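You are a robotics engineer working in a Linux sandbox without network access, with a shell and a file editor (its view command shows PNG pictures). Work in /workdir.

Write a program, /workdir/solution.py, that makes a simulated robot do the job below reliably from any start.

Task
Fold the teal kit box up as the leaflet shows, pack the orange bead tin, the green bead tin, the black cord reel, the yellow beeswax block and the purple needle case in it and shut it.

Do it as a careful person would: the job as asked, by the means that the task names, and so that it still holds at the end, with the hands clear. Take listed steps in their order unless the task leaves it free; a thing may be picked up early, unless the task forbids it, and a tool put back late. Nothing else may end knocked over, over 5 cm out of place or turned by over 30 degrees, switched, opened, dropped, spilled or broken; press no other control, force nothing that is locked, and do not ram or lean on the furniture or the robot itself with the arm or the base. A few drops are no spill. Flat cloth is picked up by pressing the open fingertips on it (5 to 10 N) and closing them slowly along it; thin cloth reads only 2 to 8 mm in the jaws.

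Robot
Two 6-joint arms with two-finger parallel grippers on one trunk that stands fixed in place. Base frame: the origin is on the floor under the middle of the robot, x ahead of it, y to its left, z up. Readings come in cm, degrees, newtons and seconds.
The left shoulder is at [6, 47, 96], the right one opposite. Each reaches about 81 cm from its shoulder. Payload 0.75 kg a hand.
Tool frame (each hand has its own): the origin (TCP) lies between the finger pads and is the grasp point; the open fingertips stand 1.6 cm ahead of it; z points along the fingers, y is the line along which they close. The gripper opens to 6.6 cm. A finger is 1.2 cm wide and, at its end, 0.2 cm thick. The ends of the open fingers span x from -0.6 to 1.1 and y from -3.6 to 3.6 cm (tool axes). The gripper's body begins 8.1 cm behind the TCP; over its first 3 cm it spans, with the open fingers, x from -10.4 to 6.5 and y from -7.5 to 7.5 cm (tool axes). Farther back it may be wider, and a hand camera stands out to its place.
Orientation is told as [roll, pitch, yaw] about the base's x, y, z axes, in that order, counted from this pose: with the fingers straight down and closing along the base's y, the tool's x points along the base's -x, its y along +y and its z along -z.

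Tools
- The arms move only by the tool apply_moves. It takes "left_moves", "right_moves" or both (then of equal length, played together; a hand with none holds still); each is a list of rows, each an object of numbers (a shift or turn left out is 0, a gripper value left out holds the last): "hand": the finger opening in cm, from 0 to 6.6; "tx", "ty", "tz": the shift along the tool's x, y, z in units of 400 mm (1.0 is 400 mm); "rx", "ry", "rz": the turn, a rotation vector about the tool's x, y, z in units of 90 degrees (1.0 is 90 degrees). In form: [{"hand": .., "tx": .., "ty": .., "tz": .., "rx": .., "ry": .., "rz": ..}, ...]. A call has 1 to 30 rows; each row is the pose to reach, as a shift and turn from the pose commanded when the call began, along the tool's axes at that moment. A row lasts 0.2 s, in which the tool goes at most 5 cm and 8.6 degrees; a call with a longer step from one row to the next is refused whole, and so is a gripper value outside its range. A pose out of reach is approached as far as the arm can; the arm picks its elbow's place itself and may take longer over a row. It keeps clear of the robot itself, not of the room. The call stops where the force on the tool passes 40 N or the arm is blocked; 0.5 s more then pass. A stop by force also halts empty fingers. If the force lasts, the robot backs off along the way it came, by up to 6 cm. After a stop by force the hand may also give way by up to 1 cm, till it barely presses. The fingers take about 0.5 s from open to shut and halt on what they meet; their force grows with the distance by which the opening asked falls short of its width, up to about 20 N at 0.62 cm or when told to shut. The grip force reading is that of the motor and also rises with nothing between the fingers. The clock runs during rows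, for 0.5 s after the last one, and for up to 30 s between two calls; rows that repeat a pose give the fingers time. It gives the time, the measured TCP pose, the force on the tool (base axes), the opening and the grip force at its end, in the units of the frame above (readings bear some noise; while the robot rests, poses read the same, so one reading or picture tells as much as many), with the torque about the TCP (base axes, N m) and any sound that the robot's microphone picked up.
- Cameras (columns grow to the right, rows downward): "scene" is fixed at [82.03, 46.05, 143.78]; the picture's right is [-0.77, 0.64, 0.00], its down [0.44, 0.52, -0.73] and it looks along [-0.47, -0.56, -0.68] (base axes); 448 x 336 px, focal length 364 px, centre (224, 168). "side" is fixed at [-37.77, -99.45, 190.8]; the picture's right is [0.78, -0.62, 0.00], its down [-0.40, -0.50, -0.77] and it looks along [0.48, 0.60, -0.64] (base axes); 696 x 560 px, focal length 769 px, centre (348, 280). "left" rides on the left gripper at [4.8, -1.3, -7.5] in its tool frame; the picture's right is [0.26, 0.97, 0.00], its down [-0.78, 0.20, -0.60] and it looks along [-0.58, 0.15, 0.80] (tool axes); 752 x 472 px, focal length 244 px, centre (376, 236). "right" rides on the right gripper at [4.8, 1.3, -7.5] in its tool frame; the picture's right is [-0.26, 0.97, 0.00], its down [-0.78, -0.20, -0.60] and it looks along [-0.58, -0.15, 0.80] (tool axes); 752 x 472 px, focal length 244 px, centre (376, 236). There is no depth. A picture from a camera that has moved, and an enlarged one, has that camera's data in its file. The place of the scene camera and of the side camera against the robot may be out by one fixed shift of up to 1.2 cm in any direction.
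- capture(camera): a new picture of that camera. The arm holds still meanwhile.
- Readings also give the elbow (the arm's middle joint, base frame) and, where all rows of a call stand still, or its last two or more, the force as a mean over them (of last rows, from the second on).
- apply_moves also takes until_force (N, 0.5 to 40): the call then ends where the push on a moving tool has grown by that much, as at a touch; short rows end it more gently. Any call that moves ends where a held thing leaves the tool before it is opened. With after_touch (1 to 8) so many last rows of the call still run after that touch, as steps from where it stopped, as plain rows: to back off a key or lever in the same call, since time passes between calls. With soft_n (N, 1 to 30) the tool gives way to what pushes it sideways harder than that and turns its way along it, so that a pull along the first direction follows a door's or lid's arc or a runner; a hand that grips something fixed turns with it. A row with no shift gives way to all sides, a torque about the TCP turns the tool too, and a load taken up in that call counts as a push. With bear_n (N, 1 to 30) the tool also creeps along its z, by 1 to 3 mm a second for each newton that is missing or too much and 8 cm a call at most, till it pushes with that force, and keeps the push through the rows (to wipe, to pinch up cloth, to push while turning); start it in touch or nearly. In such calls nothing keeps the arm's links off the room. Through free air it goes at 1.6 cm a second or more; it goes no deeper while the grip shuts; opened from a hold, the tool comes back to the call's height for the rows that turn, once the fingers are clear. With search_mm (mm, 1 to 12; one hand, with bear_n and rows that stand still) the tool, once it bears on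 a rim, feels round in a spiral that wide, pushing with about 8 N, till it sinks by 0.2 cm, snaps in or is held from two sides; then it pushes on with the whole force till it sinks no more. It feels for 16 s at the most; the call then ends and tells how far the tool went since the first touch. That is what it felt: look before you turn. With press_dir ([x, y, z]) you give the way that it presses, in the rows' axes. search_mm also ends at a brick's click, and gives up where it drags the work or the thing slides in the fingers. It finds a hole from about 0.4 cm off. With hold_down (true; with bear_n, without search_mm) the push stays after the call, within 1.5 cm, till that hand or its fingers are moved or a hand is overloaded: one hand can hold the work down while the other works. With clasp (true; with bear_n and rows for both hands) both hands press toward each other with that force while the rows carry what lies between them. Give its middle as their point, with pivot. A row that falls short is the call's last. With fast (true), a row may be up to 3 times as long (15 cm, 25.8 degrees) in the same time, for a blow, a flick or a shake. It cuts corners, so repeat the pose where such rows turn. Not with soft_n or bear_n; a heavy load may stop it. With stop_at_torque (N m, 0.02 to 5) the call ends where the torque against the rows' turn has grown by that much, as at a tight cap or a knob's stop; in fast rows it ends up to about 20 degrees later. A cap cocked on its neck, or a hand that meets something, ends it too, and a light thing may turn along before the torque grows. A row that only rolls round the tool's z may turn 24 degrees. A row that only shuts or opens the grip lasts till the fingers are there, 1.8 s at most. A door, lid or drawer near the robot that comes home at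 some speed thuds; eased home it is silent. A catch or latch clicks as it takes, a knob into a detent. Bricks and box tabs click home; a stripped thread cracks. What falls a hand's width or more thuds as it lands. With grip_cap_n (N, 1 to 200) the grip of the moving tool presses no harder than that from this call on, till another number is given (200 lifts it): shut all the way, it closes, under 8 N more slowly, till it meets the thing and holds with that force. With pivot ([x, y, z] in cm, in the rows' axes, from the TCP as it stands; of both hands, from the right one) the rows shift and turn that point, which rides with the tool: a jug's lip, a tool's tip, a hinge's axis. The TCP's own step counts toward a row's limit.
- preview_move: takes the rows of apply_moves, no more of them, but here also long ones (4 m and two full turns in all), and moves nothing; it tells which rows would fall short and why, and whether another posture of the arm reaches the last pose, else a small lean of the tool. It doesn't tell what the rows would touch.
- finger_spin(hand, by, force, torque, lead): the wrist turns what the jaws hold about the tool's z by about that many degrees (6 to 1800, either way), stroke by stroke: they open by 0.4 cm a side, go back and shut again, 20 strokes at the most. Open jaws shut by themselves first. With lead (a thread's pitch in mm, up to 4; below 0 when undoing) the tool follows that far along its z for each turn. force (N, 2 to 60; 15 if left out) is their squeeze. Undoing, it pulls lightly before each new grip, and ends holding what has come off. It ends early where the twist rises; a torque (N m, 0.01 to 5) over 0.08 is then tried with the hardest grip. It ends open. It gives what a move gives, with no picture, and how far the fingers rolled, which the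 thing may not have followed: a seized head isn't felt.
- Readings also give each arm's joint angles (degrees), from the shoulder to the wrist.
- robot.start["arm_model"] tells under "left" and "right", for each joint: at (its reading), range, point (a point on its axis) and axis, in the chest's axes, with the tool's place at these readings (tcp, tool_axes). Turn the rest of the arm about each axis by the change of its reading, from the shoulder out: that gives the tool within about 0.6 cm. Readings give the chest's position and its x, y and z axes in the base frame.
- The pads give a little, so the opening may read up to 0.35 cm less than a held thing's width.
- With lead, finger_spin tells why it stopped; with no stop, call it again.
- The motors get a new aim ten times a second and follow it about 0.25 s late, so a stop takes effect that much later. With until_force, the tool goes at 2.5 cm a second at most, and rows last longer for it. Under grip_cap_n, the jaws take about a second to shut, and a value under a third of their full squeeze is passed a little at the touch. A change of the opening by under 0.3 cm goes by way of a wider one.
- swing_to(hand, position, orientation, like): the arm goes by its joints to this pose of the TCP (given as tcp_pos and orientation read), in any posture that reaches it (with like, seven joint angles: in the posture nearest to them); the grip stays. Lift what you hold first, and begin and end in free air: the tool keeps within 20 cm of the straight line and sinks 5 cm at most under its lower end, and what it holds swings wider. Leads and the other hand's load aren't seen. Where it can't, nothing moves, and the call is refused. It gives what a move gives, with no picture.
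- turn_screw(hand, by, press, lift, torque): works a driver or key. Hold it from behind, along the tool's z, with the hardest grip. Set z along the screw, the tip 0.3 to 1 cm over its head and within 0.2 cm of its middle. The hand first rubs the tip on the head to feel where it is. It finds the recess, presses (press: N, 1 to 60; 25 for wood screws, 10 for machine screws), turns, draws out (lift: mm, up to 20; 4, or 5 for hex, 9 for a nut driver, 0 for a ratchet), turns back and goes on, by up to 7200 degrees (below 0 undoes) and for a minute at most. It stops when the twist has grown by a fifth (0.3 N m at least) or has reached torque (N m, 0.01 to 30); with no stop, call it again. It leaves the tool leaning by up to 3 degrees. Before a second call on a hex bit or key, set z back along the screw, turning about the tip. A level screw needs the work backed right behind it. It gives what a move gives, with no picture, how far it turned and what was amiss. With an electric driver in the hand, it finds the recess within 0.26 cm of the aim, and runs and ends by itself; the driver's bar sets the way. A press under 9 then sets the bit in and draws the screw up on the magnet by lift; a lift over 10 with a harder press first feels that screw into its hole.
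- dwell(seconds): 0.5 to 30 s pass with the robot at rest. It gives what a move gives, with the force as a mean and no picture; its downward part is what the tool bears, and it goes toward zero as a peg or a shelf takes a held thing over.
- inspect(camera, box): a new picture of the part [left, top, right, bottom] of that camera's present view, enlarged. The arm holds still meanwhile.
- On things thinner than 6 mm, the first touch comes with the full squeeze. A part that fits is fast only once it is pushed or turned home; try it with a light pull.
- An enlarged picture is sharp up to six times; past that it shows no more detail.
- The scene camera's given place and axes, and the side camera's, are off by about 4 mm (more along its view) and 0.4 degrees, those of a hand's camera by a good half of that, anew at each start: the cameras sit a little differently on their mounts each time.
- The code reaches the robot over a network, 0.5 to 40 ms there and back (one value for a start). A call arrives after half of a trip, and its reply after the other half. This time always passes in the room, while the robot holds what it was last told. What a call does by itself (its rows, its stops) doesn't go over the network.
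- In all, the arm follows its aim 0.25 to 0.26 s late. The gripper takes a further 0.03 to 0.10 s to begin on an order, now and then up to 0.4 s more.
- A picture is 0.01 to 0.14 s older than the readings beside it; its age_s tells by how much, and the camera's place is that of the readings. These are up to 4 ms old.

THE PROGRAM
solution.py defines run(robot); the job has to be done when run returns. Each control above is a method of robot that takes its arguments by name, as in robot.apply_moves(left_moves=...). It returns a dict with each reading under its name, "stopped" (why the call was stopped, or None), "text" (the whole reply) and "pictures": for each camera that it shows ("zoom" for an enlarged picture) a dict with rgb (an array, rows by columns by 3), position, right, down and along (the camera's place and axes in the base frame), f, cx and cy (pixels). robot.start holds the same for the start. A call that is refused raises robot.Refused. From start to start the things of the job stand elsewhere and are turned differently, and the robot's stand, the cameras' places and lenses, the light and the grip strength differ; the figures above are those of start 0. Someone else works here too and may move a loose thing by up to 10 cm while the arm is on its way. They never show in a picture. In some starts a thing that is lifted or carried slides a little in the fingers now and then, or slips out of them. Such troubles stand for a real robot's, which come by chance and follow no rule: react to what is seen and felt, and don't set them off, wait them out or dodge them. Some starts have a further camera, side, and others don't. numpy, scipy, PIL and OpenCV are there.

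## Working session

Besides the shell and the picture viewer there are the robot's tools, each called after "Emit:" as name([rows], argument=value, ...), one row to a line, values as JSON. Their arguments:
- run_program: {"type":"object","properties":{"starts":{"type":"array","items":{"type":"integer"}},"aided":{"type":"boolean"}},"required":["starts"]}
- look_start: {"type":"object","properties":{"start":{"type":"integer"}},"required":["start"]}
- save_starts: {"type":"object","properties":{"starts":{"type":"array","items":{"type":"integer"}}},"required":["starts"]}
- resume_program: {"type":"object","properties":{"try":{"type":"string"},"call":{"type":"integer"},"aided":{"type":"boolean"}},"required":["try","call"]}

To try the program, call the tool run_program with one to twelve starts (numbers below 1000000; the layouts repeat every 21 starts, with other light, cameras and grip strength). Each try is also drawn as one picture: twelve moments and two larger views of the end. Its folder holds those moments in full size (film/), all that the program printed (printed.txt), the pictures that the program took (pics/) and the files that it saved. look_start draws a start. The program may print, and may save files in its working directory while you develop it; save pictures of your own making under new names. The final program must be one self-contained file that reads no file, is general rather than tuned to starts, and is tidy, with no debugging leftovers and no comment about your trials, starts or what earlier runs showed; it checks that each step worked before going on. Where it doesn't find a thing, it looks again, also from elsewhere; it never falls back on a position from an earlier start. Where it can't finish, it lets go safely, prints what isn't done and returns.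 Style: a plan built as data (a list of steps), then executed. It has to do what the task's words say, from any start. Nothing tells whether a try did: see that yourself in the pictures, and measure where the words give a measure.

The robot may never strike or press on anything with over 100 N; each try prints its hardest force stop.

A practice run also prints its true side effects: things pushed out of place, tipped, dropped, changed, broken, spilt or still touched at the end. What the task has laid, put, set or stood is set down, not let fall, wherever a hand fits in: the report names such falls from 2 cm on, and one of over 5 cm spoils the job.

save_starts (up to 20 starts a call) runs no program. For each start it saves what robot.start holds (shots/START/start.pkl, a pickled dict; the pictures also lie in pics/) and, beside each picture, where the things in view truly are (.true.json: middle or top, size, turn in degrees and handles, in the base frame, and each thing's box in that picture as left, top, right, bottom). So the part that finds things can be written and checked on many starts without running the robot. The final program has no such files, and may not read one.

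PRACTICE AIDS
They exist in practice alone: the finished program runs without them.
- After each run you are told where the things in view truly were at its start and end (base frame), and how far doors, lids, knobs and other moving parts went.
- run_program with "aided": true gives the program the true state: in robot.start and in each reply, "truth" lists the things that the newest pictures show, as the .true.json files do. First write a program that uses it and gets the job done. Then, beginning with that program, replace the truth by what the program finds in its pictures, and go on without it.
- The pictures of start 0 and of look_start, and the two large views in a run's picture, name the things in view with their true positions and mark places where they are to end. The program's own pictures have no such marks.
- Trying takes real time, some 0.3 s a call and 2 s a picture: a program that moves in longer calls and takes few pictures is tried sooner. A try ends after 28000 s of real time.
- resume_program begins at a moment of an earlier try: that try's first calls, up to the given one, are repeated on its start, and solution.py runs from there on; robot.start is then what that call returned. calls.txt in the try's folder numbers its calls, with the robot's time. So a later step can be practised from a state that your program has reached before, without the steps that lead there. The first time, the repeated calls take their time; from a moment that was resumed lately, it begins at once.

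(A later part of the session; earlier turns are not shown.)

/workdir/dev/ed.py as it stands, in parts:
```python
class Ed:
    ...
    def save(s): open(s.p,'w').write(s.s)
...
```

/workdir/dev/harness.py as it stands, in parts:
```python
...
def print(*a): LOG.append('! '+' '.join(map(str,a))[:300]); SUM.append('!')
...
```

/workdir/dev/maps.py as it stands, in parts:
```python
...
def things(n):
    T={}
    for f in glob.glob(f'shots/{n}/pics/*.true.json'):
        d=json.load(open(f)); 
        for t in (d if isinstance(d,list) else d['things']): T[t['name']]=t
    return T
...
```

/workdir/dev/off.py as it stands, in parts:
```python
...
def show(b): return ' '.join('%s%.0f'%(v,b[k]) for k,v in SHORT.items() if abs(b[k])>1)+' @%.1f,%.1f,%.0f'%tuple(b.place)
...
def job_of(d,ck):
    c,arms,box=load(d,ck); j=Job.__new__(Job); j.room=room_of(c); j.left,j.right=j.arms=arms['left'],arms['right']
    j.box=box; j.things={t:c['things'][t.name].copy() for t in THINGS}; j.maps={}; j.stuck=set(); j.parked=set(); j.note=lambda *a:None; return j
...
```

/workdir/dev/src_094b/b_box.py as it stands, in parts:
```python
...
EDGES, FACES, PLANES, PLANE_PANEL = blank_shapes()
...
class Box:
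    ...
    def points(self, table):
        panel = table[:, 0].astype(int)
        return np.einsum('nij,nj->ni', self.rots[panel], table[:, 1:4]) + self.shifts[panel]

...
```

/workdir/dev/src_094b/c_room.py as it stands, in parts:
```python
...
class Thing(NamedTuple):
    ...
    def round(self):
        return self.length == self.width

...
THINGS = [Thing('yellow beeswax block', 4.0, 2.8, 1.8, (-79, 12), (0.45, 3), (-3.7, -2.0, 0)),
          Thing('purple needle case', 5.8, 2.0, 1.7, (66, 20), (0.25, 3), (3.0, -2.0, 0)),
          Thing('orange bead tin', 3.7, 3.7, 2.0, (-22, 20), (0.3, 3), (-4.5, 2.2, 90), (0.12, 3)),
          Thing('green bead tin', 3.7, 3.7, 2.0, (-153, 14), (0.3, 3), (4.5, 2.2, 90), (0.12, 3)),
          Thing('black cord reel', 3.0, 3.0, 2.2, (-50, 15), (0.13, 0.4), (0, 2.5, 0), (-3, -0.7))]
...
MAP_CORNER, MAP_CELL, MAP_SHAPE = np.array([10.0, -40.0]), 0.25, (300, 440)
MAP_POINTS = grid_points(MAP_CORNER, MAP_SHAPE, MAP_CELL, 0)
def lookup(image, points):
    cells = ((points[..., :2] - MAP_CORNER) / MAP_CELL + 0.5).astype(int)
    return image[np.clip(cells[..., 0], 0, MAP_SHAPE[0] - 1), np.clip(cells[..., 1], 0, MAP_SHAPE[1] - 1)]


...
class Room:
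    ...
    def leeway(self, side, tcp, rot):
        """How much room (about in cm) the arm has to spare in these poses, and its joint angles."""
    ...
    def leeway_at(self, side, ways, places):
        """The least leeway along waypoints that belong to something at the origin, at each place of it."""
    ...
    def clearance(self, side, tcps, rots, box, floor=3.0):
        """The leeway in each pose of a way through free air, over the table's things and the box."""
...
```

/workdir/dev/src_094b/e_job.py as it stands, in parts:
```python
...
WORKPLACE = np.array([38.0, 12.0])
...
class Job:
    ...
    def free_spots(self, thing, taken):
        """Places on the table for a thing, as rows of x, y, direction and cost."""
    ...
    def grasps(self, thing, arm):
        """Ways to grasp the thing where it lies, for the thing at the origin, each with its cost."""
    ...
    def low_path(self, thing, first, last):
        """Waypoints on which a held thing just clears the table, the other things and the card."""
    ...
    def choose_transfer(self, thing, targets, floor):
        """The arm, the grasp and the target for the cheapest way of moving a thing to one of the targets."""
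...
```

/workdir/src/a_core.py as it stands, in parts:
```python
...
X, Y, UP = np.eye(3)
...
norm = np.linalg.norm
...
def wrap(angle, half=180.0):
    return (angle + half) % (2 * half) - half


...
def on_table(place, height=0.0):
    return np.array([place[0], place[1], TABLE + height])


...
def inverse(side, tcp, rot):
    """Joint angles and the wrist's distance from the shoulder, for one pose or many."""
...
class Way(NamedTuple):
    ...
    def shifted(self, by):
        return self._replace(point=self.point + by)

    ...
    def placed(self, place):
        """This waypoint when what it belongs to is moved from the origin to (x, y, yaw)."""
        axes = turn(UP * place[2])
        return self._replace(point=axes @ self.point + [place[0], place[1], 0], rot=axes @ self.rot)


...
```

```bash
cd /workdir && grep -n "aside\|route\|^# \|^! " runs/095_start33/log.txt | awk -F: '$1>0' | tail -62 | head -48 | cut -c1-170; echo; grep -n "aside\|route\|^# \|^! \|measured" runs/095_start31/log.txt | tail -70 | head -50 | cut -c1-190
```

```text
89:# right front ear call 203 t=369
92:! right front ear: stopped in row 29 (left hand): the force on the tool passed its limit at 41 N (the readings are from after the stop); the commanded pose is now the 
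97:# left back ear call 214 t=389
104:# right back ear call 224 t=409
111:# wall top call 233 t=428
112:  233 route [44.0,20.0,-30.0] 3.09 13.49 1 w6.60 g0 F-0/0 | FW0 WT0 IW-0 @43.1,23.0,68 t0
122:# wall top call 263 t=488
129:# wall top call 280 t=522
136:# wall top call 297 t=550
143:# wall top call 309 t=582
150:# wall top call 326 t=612
157:# front wall call 338 t=635
158:  338 route [40.0,14.0,140.0] 2.00 57.26 1 w6.60 g0 F-4/-1 | FW0 WT67 IW1 @43.9,22.7,-32 t0
159:  338 aside orange bead tin 160 w6.60 g0 F-4/-1 | FW0 WT67 IW1 @43.9,22.7,-32 t0
165:  354 aside black cord reel 176 w6.55 g0 F-4/0 | FW0 WT67 IW1 @43.9,22.7,-32 t0
172:  372 route [36.0,4.0,-180.0] 2.98 30.55 1 w6.60 g0 F-4/-0 | FW0 WT67 IW1 @43.9,22.7,-32 t0
185:# inner wall call 404 t=746
206:# right back ear call 437 t=796
214:# left wing call 449 t=825
215:  449 route [58.0,32.0,110.0] 1.58 21.40 1 w6.60 g0 F0/1 | LW0 @35.4,4.0,166 t0
226:# left wing call 482 t=894
234:# left wing call 492 t=914
241:# right wing call 504 t=936
245:! right wing: stopped in row 2 (left hand): the force on the tool passed its limit at 48 N (the readings are from after the stop); the commanded pose is now the measu
251:# right wing call 523 t=966
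260:# right wing call 546 t=1015
268:# right wing call 556 t=1033
275:# flap call 568 t=1054
285:# flap call 593 t=1104
293:# left back ear call 603 t=1125
301:# back wall call 615 t=1155
302:  615 route [36.0,16.0,0.0] 1.50 20.80 1 w6.60 g0 F1/0 | BW0 LID-0 FL68 @56.0,31.4,118 t0
303:  615 aside purple needle case 240 w6.60 g0 F1/0 | BW0 LID-0 FL68 @56.0,31.4,118 t0
309:  637 aside orange bead tin 352 w6.60 g0 F-4/-0 | BW0 LID-0 FL68 @56.0,31.4,118 t0
310:  637 aside black cord reel 360 w6.60 g0 F-4/-0 | BW0 LID-0 FL68 @56.0,31.4,118 t0
318:  661 route [38.0,6.0,-40.0] 0.94 91.96 3 w6.55 g0 F2/0 | BW0 LID-0 FL68 @56.0,31.4,118 t0
319:  661 aside purple needle case 16 w6.55 g0 F2/0 | BW0 LID-0 FL68 @56.0,31.4,118 t0
325:  680 aside black cord reel 48 w6.60 g0 F-3/0 | BW0 LID-0 FL68 @56.0,31.4,118 t0
332:  696 route [38.0,6.0,-40.0] 0.94 72.09 3 w6.60 g0 F-2/-0 | BW0 LID-0 FL68 @56.0,31.4,118 t0
334:  705 aside orange bead tin 288 w6.60 g0 F1/0 | BW-0 LID-0 FL68 @42.3,11.8,-11 t0
336:  707 route [38.0,6.0,-40.0] 0.94 5.94 1 w6.60 g0 F-1/-0 | BW-0 LID-0 FL68 @42.3,11.8,-11 t0
351:# yellow beeswax block call 742 t=1335
362:# yellow beeswax block call 766 t=1369
374:# purple needle case call 789 t=1399
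385:# orange bead tin call 807 t=1423
386:! orange bead tin: no hand can take the orange bead tin
392:# orange bead tin call 818 t=1436
393:! orange bead tin: no hand can take the orange bead tin

155:  312 aside black cord reel 72 w6.59 g0 F-5/0 | FW0 WT65 IW1 @40.9,31.5,-43 t0
156:  314 measured left [32.97,2.12,-43.29] [33.27,2.22,180.0] [34.0,62.0,-45.0] w6.59 g0 F2/-1 | FW0 WT65 IW1 @40.9,31.5,-43 t0
162:  329 route [40.0,14.0,140.0] 2.00 27.08 1 w6.59 g0 F-2/-1 | FW0 WT65 IW1 @40.9,31.5,-43 t0
173:# inner wall call 361 t=674
181:  STOP stopped in row 2 (left hand): the held thing left the tool; the commanded pose is now the measured one
183:  STOP stopped in row 3 (left hand): the held thing left the tool; the commanded pose is now the measured one
198:# left back ear call 399 t=730
205:# right back ear call 409 t=758
212:# left wing call 419 t=785
213:  419 route [58.0,38.0,110.0] 3.35 33.79 1 w6.59 g0 F-4/-1 | LW0 @38.7,14.4,130 t0
219:  STOP stopped in row 4 (left hand): the held thing left the tool; the commanded pose is now the measured one
225:# left wing call 452 t=850
234:# left wing call 464 t=871
241:# right wing call 476 t=893
246:  STOP stopped in row 4 (left hand): the held thing left the tool; the commanded pose is now the measured one
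252:# right wing call 499 t=940
260:# right wing call 509 t=961
267:# flap call 521 t=982
271:! flap: stopped in row 2 (left hand): the force on the tool passed its limit at 47 N (the readings are from after the stop); the commanded pose is now the measured one
276:# flap call 539 t=1013
286:# flap call 560 t=1057
294:# back wall call 570 t=1076
295:  570 route [40.0,16.0,-10.0] 2.62 21.44 1 w6.55 g0 F-5/-0 | BW-0 LID0 FL68 @57.0,37.6,107 t0
296:  570 aside green bead tin 192 w6.55 g0 F-5/-0 | BW-0 LID0 FL68 @57.0,37.6,107 t0
297:  572 measured left [29.0,62.0,-30.0] [29.25,62.35,180.0] [39.0,2.0,-30.0] w6.55 g0 F2/0 | BW-0 LID0 FL68 @57.0,37.6,107 t0
302:  588 aside black cord reel 144 w6.55 g0 F-5/0 | BW-0 LID0 FL68 @57.0,37.6,107 t0
303:  590 measured left [34.0,62.0,-45.0] [33.72,61.81,26.57] [31.5,4.5,-45.0] w6.55 g0 F-3/0 | BW-0 LID0 FL68 @57.0,37.6,107 t0
305:! back wall: the black cord reel isn't in the hand
311:# back wall call 609 t=1130
312:  609 route [40.0,16.0,-10.0] 2.62 21.44 1 w6.59 g0 F2/-0 | BW-0 LID0 FL68 @57.0,37.6,107 t0
313:  609 aside black cord reel 144 w6.59 g0 F2/-0 | BW-0 LID0 FL68 @57.0,37.6,107 t0
315:  611 route [40.0,16.0,-10.0] 2.62 21.44 1 w6.59 g0 F0/0 | BW-0 LID0 FL68 @57.0,37.6,107 t0
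316:! back wall: the black cord reel is in the box's way
322:# back wall call 618 t=1140
323:  618 route [40.0,16.0,-10.0] 2.62 21.44 1 w6.59 g0 F-3/-1 | BW-0 LID0 FL68 @57.0,37.6,107 t0
338:# yellow beeswax block call 649 t=1188
339:  651 measured left [53.22,5.6,89.11] [53.57,5.8,90.0] [35.68,14.84,-11.26] w6.59 g0 F2/3 |  @39.6,16.1,-11 t0
348:# purple needle case call 665 t=1211
349:  667 measured left [58.97,3.19,31.94] [60.61,4.2,29.74] [29.0,2.0,315.0] w6.59 g0 F2/0 |  @39.5,15.6,-11 t0
350:! purple needle case: no hand can take the purple needle case
355:# purple needle case call 680 t=1229
356:! purple needle case: no hand can take the purple needle case
361:# purple needle case call 693 t=1245
362:! purple needle case: no hand can take the purple needle case
367:# orange bead tin call 706 t=1261
368:  709 measured left [45.62,-0.5,-59.57] [45.7,-0.81,153.44] [35.62,18.64,-86.24] w6.59 g0 F1/3 |  @39.5,15.6,-11 t0
377:# green bead tin call 726 t=1287
378:  728 measured left [39.0,2.0,-30.0] [39.19,1.82,116.57] [43.69,17.54,-39.15] w6.59 g0 F0/1 |  @38.8,16.1,-9 t0
387:# black cord reel call 746 t=1311
388:! black cord reel: no hand can take the black cord reel
```

```bash
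cd /workdir && ls runs/095_start33 | grep -v ck_; ls runs/095_start33/ck_* | sed 's/.*ck_//; s/.pkl//' | sort -n | tr '\n' ' '; echo; ls runs/095_start31/ck_* | sed 's/.*ck_//; s/.pkl//' | sort -n | tr '\n' ' '; sed -n 138,216p src/c_room.py
```

```text
calls.txt
film
film.png
log.txt
map.png
pics
printed.txt
solution.py
42 65 75 91 123 135 148 161 193 203 214 224 233 263 280 297 309 326 338 404 437 449 482 492 504 523 546 556 568 593 603 615 742 766 789 807 818 829 840 862 884 897 908 919 930 
44 64 74 86 103 125 138 148 160 173 182 192 202 220 241 257 269 284 296 361 399 409 419 452 464 476 499 509 521 539 560 570 609 618 649 665 680 693 706 726 746 755 764 773 785 804 823 832 841 850 859 

class Room:
    """What stands in the way of the hands and of the box."""

    def __init__(self):
        self.to_clutter, self.far_edge = np.full(MAP_SHAPE, 50.0), np.full(MAP_SHAPE, 63.0)
        self.table, self.usable, self.rightmost = None, None, -24.0

    def chart(self, views, box):
        """Maps the bare table, the floor round it and whatever large stands behind the box and to its left."""
        x, y = MAP_POINTS[..., 0], MAP_POINTS[..., 1]
        to_box = distance_to(MAP_POINTS, box.points(FACES))
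        top = TopView(views, MAP_POINTS, MAP_POINTS[(to_box > 2.5) & (to_box < 5.5) & (x > 25)][::9])
        white = (top.vivid > 0.06) & (abs(top.hue - 105) < 50) & (x > 60)
        odd = (top.odd | white | ~top.seen) & (to_box > 1.8)
        labels = ndimage.label(ndimage.binary_closing(odd & ((x > 63) | (x > 28) & (y > 22)), iterations=2))[0]
        clutter = (np.bincount(labels.ravel()) * MAP_CELL ** 2 > 45)[labels] & (labels > 0)
        self.to_clutter = ndimage.distance_transform_edt(~clutter) * MAP_CELL
        edge = np.where(clutter & (x > 60), x, 76).min(0)
        self.far_edge = np.tile(ndimage.minimum_filter1d(edge, int(10 / MAP_CELL)), (MAP_SHAPE[0], 1))
        floor = cv2.morphologyEx(np.uint8(ndimage.binary_closing(top.odd & (to_box > 1.8), iterations=2)), cv2.MORPH_OPEN, np.uint8(disc(15) > 0))
        self.usable = (self.to_clutter > 1.5) & (floor == 0) & (x > 22) & (y > -32)
        self.table = MAP_POINTS[~odd & (x > 25) & (x < 62) & (y > -24) & (self.to_clutter > 2)][::23]

    def bare(self, box):
        """Points of the table that the box doesn't cover."""
        return self.table[distance_to(self.table, box.points(FACES)) > 4]

    def leeway(self, side, tcp, rot):
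        """How much room (about in cm) the arm has to spare in these poses, and its joint angles."""
        q, stretch = inverse(side, tcp, rot)
        body = tcp[..., None, :] + HAND_BODY @ np.swapaxes(rot, -1, -2)
        x, height = body[..., 0], body[..., 2] - TABLE
        room = np.minimum.reduce([np.maximum(x - PLATFORM_EDGE, body[..., 2] - PLATFORM_TOP), x - MAST_FRONT,
                                  lookup(self.far_edge, body) + LEAFLET_SLOPE * height - x,
                                  np.maximum(lookup(self.to_clutter, body) - 1, height - CLUTTER_HEIGHT)]).min(-1)
        joints = np.degrees(np.minimum(q - JOINT_LOW, JOINT_HIGH - q)).min(-1) / 5
        on_top = np.maximum(tcp[..., 0] - TABLE_EDGE, tcp[..., 2] - TABLE - 3)
        return np.minimum.reduce([room, joints, on_top, 58.8 - stretch, stretch - 25]), q

    def leeway_at(self, side, ways, places):
        """The least leeway along waypoints that belong to something at the origin, at each place of it."""
        axes, origins = turn(places[:, 2:] * UP), places * [1, 1, 0]
        least, joints = np.full(len(places), 9.0), np.full((len(places), 6), np.nan)
        for way in ways:
            i = np.flatnonzero(least > -2)
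            if len(i):
                room, q = self.leeway(side, origins[i] + axes[i] @ way.tcp, axes[i] @ way.rot)
                least[i] = np.minimum(least[i], np.where((abs(q - joints[i]) > 2.6).any(1), -9, room))
                joints[i] = q
        return least

    def clearance(self, side, tcps, rots, box, floor=3.0):
        """The leeway in each pose of a way through free air, over the table's things and the box."""
        room, q = self.leeway(side, tcps, rots)
        hand = tcps[:, None] + WHOLE_HAND @ np.swapaxes(rots, -1, -2)
        height = hand[..., 2] - TABLE
        room = np.minimum(room, height.min(1) - floor)
        room = np.minimum(room, np.maximum(lookup(self.to_clutter, hand) - 0.5, height - CLUTTER_HEIGHT).min(1))
        if box:
            room = np.minimum(room, KDTree(box.points(FACES)).query(hand)[0].min(1) - 1.2)
        return np.where(abs(np.diff(q, axis=0, prepend=q[:1])).max(1) > 2.6, -9, room)

    def gap_at(self, box, places):
        """How far the card stays from the clutter, the robot and the table's right end with the box at each place."""
        outline = box.moved(ZERO).points(EDGES[::11])
        points = outline @ np.swapaxes(turn(places[:, 2:] * UP), 1, 2) + (places * [1, 1, 0])[:, None]
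        nearest = np.where(outline[:, 2] > TABLE + 2, PLATFORM_EDGE + 1, MAST_FRONT + 1)
        overhang = points[..., 1].mean(1) - self.rightmost
        return np.minimum(np.minimum(lookup(self.to_clutter, points), points[..., 0] - nearest).min(1), overhang - 1)


# ---------------------------------------------------------------- looking

BEST_PIXEL = np.array([376.0, 120.0])
HAND_PICTURE = np.array([752, 472])
```

```bash
cd /workdir && sed -n 301,350p runs/095_start33/log.txt | cut -c1-200; sed -n 294,322p runs/095_start31/log.txt | cut -c1-200
```

```text
# back wall call 615 t=1155
  615 route [36.0,16.0,0.0] 1.50 20.80 1 w6.60 g0 F1/0 | BW0 LID-0 FL68 @56.0,31.4,118 t0
  615 aside purple needle case 240 w6.60 g0 F1/0 | BW0 LID-0 FL68 @56.0,31.4,118 t0
  618 measured left [31.5,55.06,0.0] [31.4,55.11,180.0] [39.0,2.56,0.0] w6.60 g0 F2/0 | BW0 LID-0 FL68 @56.0,31.4,118 t0
  624 carry 1.95 0.00 [-0.14,-0.2,-0.27] 0 w1.95 g10 F2/0 | BW0 LID-0 FL68 @56.0,31.4,118 t0
  627 carry 1.95 0.00 [-0.29,-0.15,-0.35] 3.40 w1.95 g10 F3/-0 | BW0 LID-0 FL68 @56.0,31.4,118 t0
  630 carry 1.95 0.00 [0.03,-0.03,-0.14] 4.67 w1.95 g10 F3/-0 | BW0 LID-0 FL68 @56.0,31.4,118 t0
  633 carry 1.95 0.00 [-0.12,0.06,-0.28] 4.67 w1.95 g10 F-2/0 | BW0 LID-0 FL68 @56.0,31.4,118 t0
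  637 aside orange bead tin 352 w6.60 g0 F-4/-0 | BW0 LID-0 FL68 @56.0,31.4,118 t0
  637 aside black cord reel 360 w6.60 g0 F-4/-0 | BW0 LID-0 FL68 @56.0,31.4,118 t0
  639 measured left [34.0,50.06,-270.0] [34.0,50.01,90.0] [31.5,2.56,90.0] w6.60 g0 F-4/0 | BW0 LID-0 FL68 @56.0,31.4,118 t0
  645 carry 2.65 0.00 [-0.13,-0.09,-0.08] 0 w2.65 g9 F3/1 | BW0 LID-0 FL68 @56.0,31.4,118 t0
  647 carry 2.65 0.00 [-0.0,0.02,-0.16] 1.30 w2.65 g10 F2/0 | BW0 LID-0 FL68 @56.0,31.4,118 t0
  650 carry 2.65 0.00 [-0.06,0.21,-0.08] 4.67 w2.65 g10 F0/0 | BW0 LID-0 FL68 @56.0,31.4,118 t0
  653 carry 2.65 0.00 [0.23,-0.01,0.07] 4.67 w2.65 g10 F-1/-0 | BW0 LID-0 FL68 @56.0,31.4,118 t0
  659 look 0 0.77 [] w6.55 g0 F-2/-1 | BW0 LID-0 FL68 @56.0,31.4,118 t0
  661 look 1 0.86 [] w6.55 g0 F2/0 | BW0 LID-0 FL68 @56.0,31.4,118 t0
  661 route [38.0,6.0,-40.0] 0.94 91.96 3 w6.55 g0 F2/0 | BW0 LID-0 FL68 @56.0,31.4,118 t0
  661 aside purple needle case 16 w6.55 g0 F2/0 | BW0 LID-0 FL68 @56.0,31.4,118 t0
  663 measured left [39.0,2.56,0.0] [39.05,2.76,180.0] [29.0,-4.94,0.0] w6.55 g0 F1/1 | BW0 LID-0 FL68 @56.0,31.4,118 t0
  669 carry 1.95 0.00 [-0.27,0.1,-0.19] 0 w1.95 g10 F2/0 | BW0 LID-0 FL68 @56.0,31.4,118 t0
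  672 carry 1.95 0.00 [0.01,0.07,-0.08] 1.30 w1.95 g10 F-3/-0 | BW0 LID-0 FL68 @56.0,31.4,118 t0
  674 carry 1.95 0.00 [0.03,-0.03,0.04] 3.40 w1.95 g10 F-4/0 | BW0 LID-0 FL68 @56.0,31.4,118 t0
  676 carry 1.95 0.00 [-0.04,0.06,0.12] 3.40 w1.95 g10 F2/1 | BW0 LID-0 FL68 @56.0,31.4,118 t0
  680 aside black cord reel 48 w6.60 g0 F-3/0 | BW0 LID-0 FL68 @56.0,31.4,118 t0
  682 measured left [31.5,2.56,90.0] [31.9,2.61,180.0] [29.0,20.06,90.0] w6.60 g0 F-3/-1 | BW0 LID-0 FL68 @56.0,31.4,118 t0
  685 carry 2.90 0.00 [-0.09,0.31,-0.23] 0 w2.90 g10 F2/0 | BW0 LID-0 FL68 @56.0,31.4,118 t0
  688 carry 2.90 0.00 [-0.05,0.06,-0.04] 1.30 w2.90 g11 F-3/0 | BW0 LID-0 FL68 @56.0,31.4,118 t0
  690 carry 2.90 0.00 [0.08,0.0,0.07] 1.45 w2.90 g10 F-5/-0 | BW0 LID-0 FL68 @56.0,31.4,118 t0
  690 carry 2.90 0.00 [0.08,0.0,0.07] 0 w2.90 g10 F-5/-0 | BW0 LID-0 FL68 @56.0,31.4,118 t0
  696 look 0 0.83 [] w6.60 g0 F-2/-0 | BW0 LID-0 FL68 @56.0,31.4,118 t0
  696 route [38.0,6.0,-40.0] 0.94 72.09 3 w6.60 g0 F-2/-0 | BW0 LID-0 FL68 @56.0,31.4,118 t0
  705 look 0 0.81 [] w6.60 g0 F1/0 | BW-0 LID-0 FL68 @42.3,11.8,-11 t0
  705 aside orange bead tin 288 w6.60 g0 F1/0 | BW-0 LID-0 FL68 @42.3,11.8,-11 t0
  707 look 0 0.81 [] w6.60 g0 F-1/-0 | BW-0 LID-0 FL68 @42.3,11.8,-11 t0
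  707 route [38.0,6.0,-40.0] 0.94 5.94 1 w6.60 g0 F-1/-0 | BW-0 LID-0 FL68 @42.3,11.8,-11 t0
  716 look 0 0.81 [] w6.60 g0 F-3/-0 | BW-0 LID0 FL68 @38.3,5.8,-41 t0
  724 hold [0.15,0.01,-0.28] 19.10 w3.50 g0 F19/1 | BW-0 LID0 FL68 @38.3,5.8,-41 t0
  727 grip [[16.8,1.94],[16.95,1.88]] w0.17 g33 F2/19 | BW-0 LID-0 FL68 @38.3,5.8,-41 t0
  728 lift [16.01,79.27,0.6] [[16.05,6.56],[16.22,6.53]] w0.17 g33 F-4/18 | BW-0 LID5 FL64 @38.3,5.8,-41 t3
  729 lift [31.76,90.65,0.6] [[14.21,10.68],[14.38,10.68]] w0.17 g33 F-3/18 | BW-0 LID12 FL60 @38.4,5.8,-41 t5
  730 lift [52.75,105.84,0.6] [[10.04,15.32],[10.21,15.37]] w0.17 g33 F-4/18 | BW-0 LID12 FL54 @38.4,5.8,-41 t5
  731 lift [73.75,121.02,0.6] [[4.12,17.87],[4.29,17.98]] w0.20 g33 F1/16 | BW-0 LID12 FL47 @38.5,5.8,-41 t4
  732 lift [100.0,140.0,0.6] [[-4.22,17.8],[-4.11,17.93]] w0.17 g33 F0/17 | BW-0 LID9 FL38 @38.5,5.7,-42 t3
  733 raised [[-4.27,17.81],[-4.17,17.94]] w0.17 g33 F0/17 | BW-0 LID9 FL37 @38.5,5.7,-41 t3
  740 look 0 0.80 [1.73,2.27] w6.58 g0 F-3/-3 | BW39 LID-0 FL54 @38.1,5.3,-41 t0
  742 look 1 0.84 [1.09,1.48] w6.58 g0 F1/-2 | BW39 LID-0 FL54 @38.1,5.3,-41 t0
= est FW90 WT83 IW96 BW37 LID2 FL53 LS90 LF90 LB103 LW99 RS90 RF90 RB103 RW97 @37.8,5.5,-41
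= tru FW89 WT95 IW84 BW39 FL54 LS90 LF90 LB103 LW99 RS90 RF90 RB102 RW97 @38.1,5.3,-41 t0
  742 end w6.58 g0 F1/-2 | BW39 LID-0 FL54 @38.1,5.3,-41 t0
# back wall call 570 t=1076
  570 route [40.0,16.0,-10.0] 2.62 21.44 1 w6.55 g0 F-5/-0 | BW-0 LID0 FL68 @57.0,37.6,107 t0
  570 aside green bead tin 192 w6.55 g0 F-5/-0 | BW-0 LID0 FL68 @57.0,37.6,107 t0
  572 measured left [29.0,62.0,-30.0] [29.25,62.35,180.0] [39.0,2.0,-30.0] w6.55 g0 F2/0 | BW-0 LID0 FL68 @57.0,37.6,107 t0
  578 carry 3.59 0.00 [-0.33,-0.14,-0.26] 0 w3.59 g11 F4/0 | BW-0 LID0 FL68 @57.0,37.6,107 t0
  579 carry 3.59 0.00 [-0.02,0.11,0.11] 3.14 w3.59 g11 F-4/-0 | BW-0 LID0 FL68 @57.0,37.6,107 t0
  582 carry 3.59 0.00 [0.02,0.07,-0.29] 4.64 w3.59 g11 F1/-0 | BW-0 LID0 FL68 @57.0,37.6,107 t0
  584 carry 3.59 0.00 [-0.01,-0.02,-0.13] 4.64 w3.59 g12 F-4/1 | BW-0 LID0 FL68 @57.0,37.6,107 t0
  588 aside black cord reel 144 w6.55 g0 F-5/0 | BW-0 LID0 FL68 @57.0,37.6,107 t0
  590 measured left [34.0,62.0,-45.0] [33.72,61.81,26.57] [31.5,4.5,-45.0] w6.55 g0 F-3/0 | BW-0 LID0 FL68 @57.0,37.6,107 t0
  596 carry 0.00 0.00 [-0.21,-0.11,-0.33] 0 w0.00 g24 F3/-0 | BW-0 LID0 FL68 @57.0,37.6,107 t0
! back wall: the black cord reel isn't in the hand
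  601 look 0 0.77 [2.22,3.03] w6.59 g0 F-3/1 | BW-0 LID0 FL68 @57.0,37.6,107 t0
  603 look 1 0.81 [1.33,1.9] w6.59 g0 F-3/0 | BW-0 LID0 FL68 @57.0,37.6,107 t0
= est FW90 WT83 IW96 FL68 LS90 LF90 LB103 LW100 RS90 RF90 RB103 RW97 @57.1,37.8,108
= tru FW89 WT81 IW98 FL68 LS89 LF90 LB102 LW100 RS89 RF90 RB102 RW97 @57.0,37.6,107 t0
  609 end w6.59 g0 F2/-0 | BW-0 LID0 FL68 @57.0,37.6,107 t0
# back wall call 609 t=1130
  609 route [40.0,16.0,-10.0] 2.62 21.44 1 w6.59 g0 F2/-0 | BW-0 LID0 FL68 @57.0,37.6,107 t0
  609 aside black cord reel 144 w6.59 g0 F2/-0 | BW-0 LID0 FL68 @57.0,37.6,107 t0
  611 look 0 0.94 [] w6.59 g0 F0/0 | BW-0 LID0 FL68 @57.0,37.6,107 t0
  611 route [40.0,16.0,-10.0] 2.62 21.44 1 w6.59 g0 F0/0 | BW-0 LID0 FL68 @57.0,37.6,107 t0
! back wall: the black cord reel is in the box's way
  616 look 0 0.93 [2.03,2.88] w6.59 g0 F4/0 | BW-0 LID0 FL68 @57.0,37.6,107 t0
  618 look 1 0.93 [0.92,1.29] w6.59 g0 F-3/-1 | BW-0 LID0 FL68 @57.0,37.6,107 t0
= est FW90 WT83 IW96 FL68 LS90 LF90 LB103 LW100 RS90 RF90 RB103 RW97 @57.2,37.7,108
= tru FW89 WT81 IW98 FL68 LS89 LF90 LB102 LW100 RS89 RF90 RB102 RW97 @57.0,37.6,107 t0
  618 end w6.59 g0 F-3/-1 | BW-0 LID0 FL68 @57.0,37.6,107 t0
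# back wall call 618 t=1140
```

View /workdir/runs/095_start33/film.png

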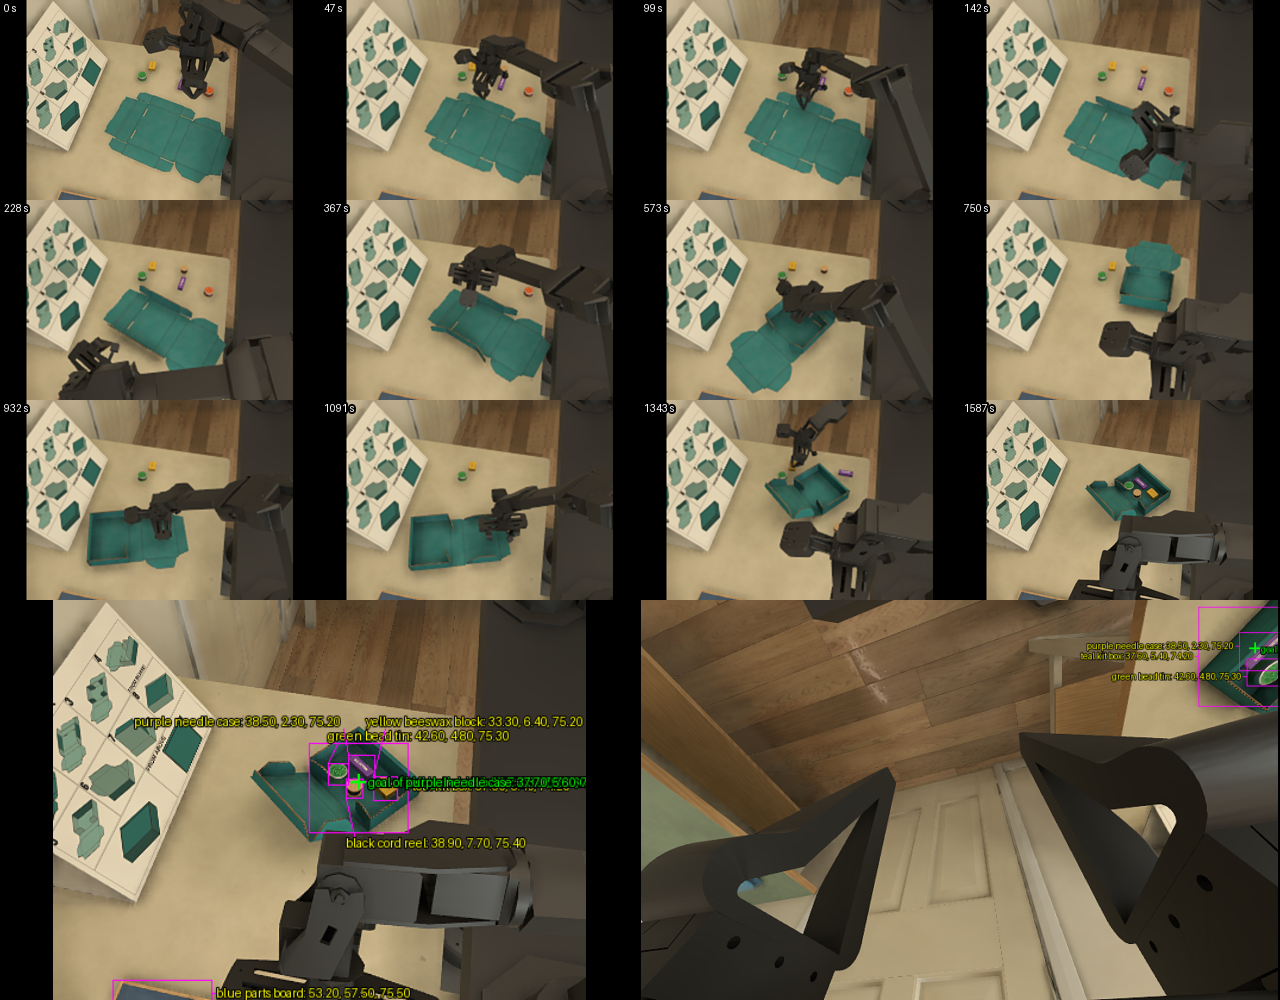

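```bash
cd /workdir && cat > /tmp/t1.py <<'E'
exec(open('/workdir/dev/off.py').read())
for d,ck,name in (('runs/095_start33',615,'orange'),('runs/095_start31',609,'black'),('runs/095_start31',680,'purple'),('runs/095_start33',807,'orange')):
    j=job_of(d,ck); th=[t for t in THINGS if name in t.name][0]
    print(d,ck,show(j.box),{t.name[:6]:np.round(p,1).tolist() for t,p in j.things.items()})
    print(' clutter dist',lookup(j.room.to_clutter,on_table(j.things[th])[None]))
    g=j.grasps(th,j.left); print(' grasps',len(g),[(round(c,1),cl) for c,cl,w in sorted(g,key=lambda o:o[0])[:8]])
    sp=j.free_spots(th,j.box.points(FACES)); sp[:,3]+=0.5*norm(sp[:,:2]-WORKPLACE,axis=1)
    print(' transfer',j.choose_transfer(th,sp,0) is not None, len(sp))
    m=(j.room.to_clutter<0.01)
    img=np.uint8(m*255)
    Image.fromarray(img).resize((img.shape[1]*3,img.shape[0]*3)).save(f'/tmp/cl_{d[-2:]}.png')
print(MAP_POINTS[0,0],MAP_POINTS[-1,-1],MAP_SHAPE)
E
python3 /tmp/t1.py; grep -n "aside\|measured" runs/095_start33/log.txt | head -12 | cut -c1-150
```

```text
runs/095_start33 615 FW90 WT83 IW96 FL68 LS90 LF90 LB104 LW100 RS90 RF90 RB103 RW97 @55.7,31.9,119 {'yellow': [51.0, -4.0, -77.1], 'purple': [31.5, 55.1, 0.0], 'orange': [29.0, 62.6, -330.0], 'green ': [54.0, 1.9, -25.2], 'black ': [34.0, 50.1, -270.0]}
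 clutter dist [9.5]
 grasps 33 [(np.float64(-6.9), 60), (np.float64(-6.8), 240), (np.float64(-6.3), 45), (np.float64(-6.3), 75), (np.float64(-6.2), 195), (np.float64(-6.1), 30), (np.float64(-6.1), 90), (np.float64(-6.1), 15)]
 transfer True 1064
runs/095_start31 609 FW90 WT83 IW96 FL68 LS90 LF90 LB103 LW100 RS90 RF90 RB103 RW97 @57.1,37.8,108 {'yellow': [53.2, 5.6, 89.1], 'purple': [59.0, 3.2, 31.9], 'orange': [45.6, -0.5, -59.6], 'green ': [39.0, 2.0, -30.0], 'black ': [29.6, 58.2, 33.0]}
 clutter dist [14.75847214]
 grasps 81 [(np.float64(-5.9), 0), (np.float64(-5.9), 15), (np.float64(-5.9), 30), (np.float64(-5.9), 45), (np.float64(-5.9), 60), (np.float64(-5.9), 75), (np.float64(-5.9), 90), (np.float64(-5.9), 105)]
 transfer True 1320
runs/095_start31 680 FW90 WT83 IW96 BW38 FL54 LS90 LF90 LB102 LW99 RS90 RF90 RB102 RW98 @39.5,15.7,-11 {'yellow': [35.5, 14.4, -11.3], 'purple': [60.4, 4.2, 28.1], 'orange': [45.6, -0.5, -59.6], 'green ': [39.0, 2.0, -30.0], 'black ': [29.6, 58.2, 33.0]}
 clutter dist [13.5]
 grasps 0 []
 transfer False 1080
runs/095_start33 807 FW90 WT83 IW96 BW38 FL54 LS90 LF90 LB103 LW99 RS90 RF90 RB103 RW97 @37.1,5.7,-38 {'yellow': [33.0, 6.5, -41.4], 'purple': [38.3, 2.3, -38.2], 'orange': [29.0, 62.6, -330.0], 'green ': [54.0, 1.9, -25.2], 'black ': [29.0, 20.1, 90.0]}
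 clutter dist [9.5]
 grasps 33 [(np.float64(-6.9), 60), (np.float64(-6.8), 240), (np.float64(-6.3), 45), (np.float64(-6.3), 75), (np.float64(-6.2), 195), (np.float64(-6.1), 30), (np.float64(-6.1), 90), (np.float64(-6.1), 15)]
 transfer True 1232
[ 10. -40.  74.] [84.75 69.75 74.  ] (300, 440)
22:  STOP stopped in row 30 (left hand): the held thing left the tool; the commanded pose is now the measured one
53:  STOP stopped in row 2 (left hand): the held thing left the tool; the commanded pose is now the measured one
61:  STOP stopped in row 27 (left hand): the held thing left the tool; the commanded pose is now the measured one
68:  161 aside purple needle case 512 w6.55 g0 F-3/0 | LS81 @45.5,20.0,69 t0
69:  163 measured left [37.92,2.71,84.24] [37.91,2.33,83.66] [31.5,55.06,0.0] w6.55 g0 F2/0 | LS81 @45.5,20.0,69 t0
76:  STOP stopped in row 1 (left hand): the held thing left the tool; the commanded pose is now the measured one
92:! right front ear: stopped in row 29 (left hand): the force on the tool passed its limit at 41 N (the readings are from after the stop); the comman
159:  338 aside orange bead tin 160 w6.60 g0 F-4/-1 | FW0 WT67 IW1 @43.9,22.7,-32 t0
160:  340 measured left [27.12,4.0,-81.3] [26.52,4.35,135.0] [29.0,62.56,-330.0] w6.60 g0 F2/-0 | FW0 WT67 IW1 @43.9,22.7,-32 t0
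165:  354 aside black cord reel 176 w6.55 g0 F-4/0 | FW0 WT67 IW1 @43.9,22.7,-32 t0
166:  357 measured left [38.09,-4.94,88.64] [38.12,-4.96,135.0] [34.0,50.06,-270.0] w6.55 g0 F3/0 | FW0 WT67 IW1 @43.9,22.7,-32 t0
195:  STOP stopped in row 3 (left hand): the held thing left the tool; the commanded pose is now the measured one
```

```bash
cd /workdir && cat > /tmp/t2.py <<'E'
exec(open('/workdir/dev/off.py').read())
def dbg(self, thing, targets, floor):
    options, place = [], self.things[thing]
    for arm in self.arms:
        enough = len(options) + (900 if floor else 70)
        for cost, closing, way in sorted(self.grasps(thing, arm), key=lambda option: option[0]):
            if len(options) > enough: break
            places = targets[:, :3] - UP * (closing + 90) * thing.round
            spare = self.room.leeway_at(arm.side, [way, way.shifted(UP * 6)], places)
            costs = cost + targets[:, 3] - np.minimum(spare, 2.5) + abs(wrap(places[:, 2] - place[2])) / 120
            if thing.round or closing % 180 or not floor:
                options += [(costs[i] + (arm is self.right), arm, way, places[i]) for i in np.argsort(costs) if spare[i] > 0.4][:6]
    print(len(options))
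    for cost, arm, way, target in sorted(options, key=lambda option: option[0])[:150:9]:
        path = self.low_path(thing, way.placed(place), way.placed(target))
        height = max(each.point[2] for each in path) - way.point[2]
        T,R=np.array([w.tcp for w in path]), np.array([w.rot for w in path])
        room = self.room.clearance(arm.side, T,R, self.box, 0); i=room.argmin()
        q,s=inverse(arm.side,T[i],R[i])
        print('  %.1f'%cost,np.round(target),'h%.1f room %.1f at'%(height,room[i]),np.round(T[i]),'stretch %.1f'%s,np.round(np.degrees(q)),'leeway %.1f'%self.room.leeway(arm.side,T[i],R[i])[0])
for d,ck,name in (('runs/095_start33',615,'orange'),('runs/095_start31',609,'black'),('runs/095_start33',807,'orange')):
    j=job_of(d,ck); th=[t for t in THINGS if name in t.name][0]
    sp=j.free_spots(th,j.box.points(FACES)); sp=sp[sp[:,1]<6]; sp[:,3]+=0.5*norm(sp[:,:2]-WORKPLACE,axis=1)
    print(d,ck); dbg(j,th,sp,0)
E
python3 /tmp/t2.py
```

```text
runs/095_start33 615
72
  -9.9 [39.  5. 30.] h4.7 room 0.2 at [34. 34. 79.] stretch 31.1 [-25.  14. 129.  -0.  36. -25.] leeway 4.9
  -9.4 [  42.    5. -330.] h4.7 room -9.0 at [33. 45. 79.] stretch 27.0 [ -4.  10. 138.   0.  32. 176.] leeway -0.9
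  -9.0 [39.  5.  0.] h4.7 room 0.6 at [31. 51. 80.] stretch 25.6 [  9.   7. 141.   0.  32.  30.] leeway 0.6
  -9.0 [36.  5. 45.] h4.7 room 0.1 at [31. 51. 80.] stretch 25.1 [  8.   6. 142.  -0.  32. -25.] leeway 0.1
  -8.8 [36.  5. 60.] h4.7 room 0.1 at [31. 51. 80.] stretch 25.1 [  8.   6. 142.  -0.  32.  32.] leeway 0.1
  -8.8 [42.  5. 15.] h4.7 room 0.2 at [35. 34. 80.] stretch 32.4 [-24.  15. 127.   0.  39. -32.] leeway 5.4
  -8.6 [ 36.   5. -15.] h4.7 room 0.1 at [31. 51. 80.] stretch 25.1 [  8.   6. 142.  -0.  32.  63.] leeway 0.1
  -8.5 [  42.    5. -345.] h4.7 room -9.0 at [32. 51. 80.] stretch 26.1 [  9.   7. 140.   0.  32. 177.] leeway -1.0
runs/095_start31 609
72
  -7.4 [32.  4. 30.] h4.4 room -1.0 at [30. 48. 78.] stretch 24.0 [  3.  10. 145.   0.  26.  45.] leeway -1.0
  -7.3 [32.  4. 15.] h4.4 room -1.0 at [30. 48. 78.] stretch 24.0 [  3.  10. 145.   0.  26. -12.] leeway -1.0
  -7.2 [32.  4.  0.] h4.4 room -1.0 at [30. 48. 78.] stretch 24.0 [  3.  10. 145.   0.  26. -69.] leeway -1.0
  -7.0 [32.  4. 90.] h4.4 room -1.0 at [30. 48. 78.] stretch 24.0 [  3.  10. 145.   0.  26.   4.] leeway -1.0
  -6.8 [ 32.   4. -45.] h4.4 room -1.0 at [30. 48. 78.] stretch 24.0 [  3.  10. 145.   0.  26. -16.] leeway -1.0
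  -6.7 [ 32.   4. -60.] h4.4 room -1.0 at [30. 48. 78.] stretch 24.0 [  3.  10. 145.   0.  26. -28.] leeway -1.0
  -6.6 [34.  4. 15.] h4.4 room -0.5 at [30. 48. 78.] stretch 24.5 [   3.   10.  144.   -0.   26. -102.] leeway -0.5
  -6.5 [34.  4.  0.] h4.4 room -0.5 at [30. 48. 78.] stretch 24.5 [  3.  10. 144.  -0.  26.  66.] leeway -0.5
runs/095_start33 807
72
  -3.0 [29. -5. 30.] h5.6 room -1.9 at [29. 47. 78.] stretch 23.1 [ -1.   9. 147.   0.  25.  -1.] leeway -1.9
  -2.2 [29. -5. 15.] h5.6 room -1.9 at [29. 47. 78.] stretch 23.1 [ -1.   9. 147.   0.  25. -12.] leeway -1.9
  -2.0 [  29.   -5. -345.] h5.6 room -9.0 at [29. 51. 78.] stretch 23.3 [  9.   9. 146.  -0.  25. 177.] leeway -1.7
  -1.8 [29. -5. 90.] h5.6 room -1.9 at [29. 47. 78.] stretch 23.1 [ -1.   9. 147.   0.  25.   0.] leeway -1.9
  -1.7 [29. -2. 60.] h5.6 room -1.9 at [29. 47. 78.] stretch 23.1 [ -0.   9. 147.   0.  25.  22.] leeway -1.9
  -1.5 [29. -2. 75.] h5.6 room -1.9 at [29. 47. 78.] stretch 23.1 [ -0.   9. 147.   0.  25.  34.] leeway -1.9
  -1.4 [  29.   -5. -270.] h5.6 room -9.0 at [29. 45. 78.] stretch 23.2 [ -6.   9. 146.   0.  25. 173.] leeway -1.8
  -1.2 [ 29.  -5. -45.] h5.6 room -1.9 at [29. 47. 78.] stretch 23.1 [ -1.   9. 147.   0.  25.  32.] leeway -1.9
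```

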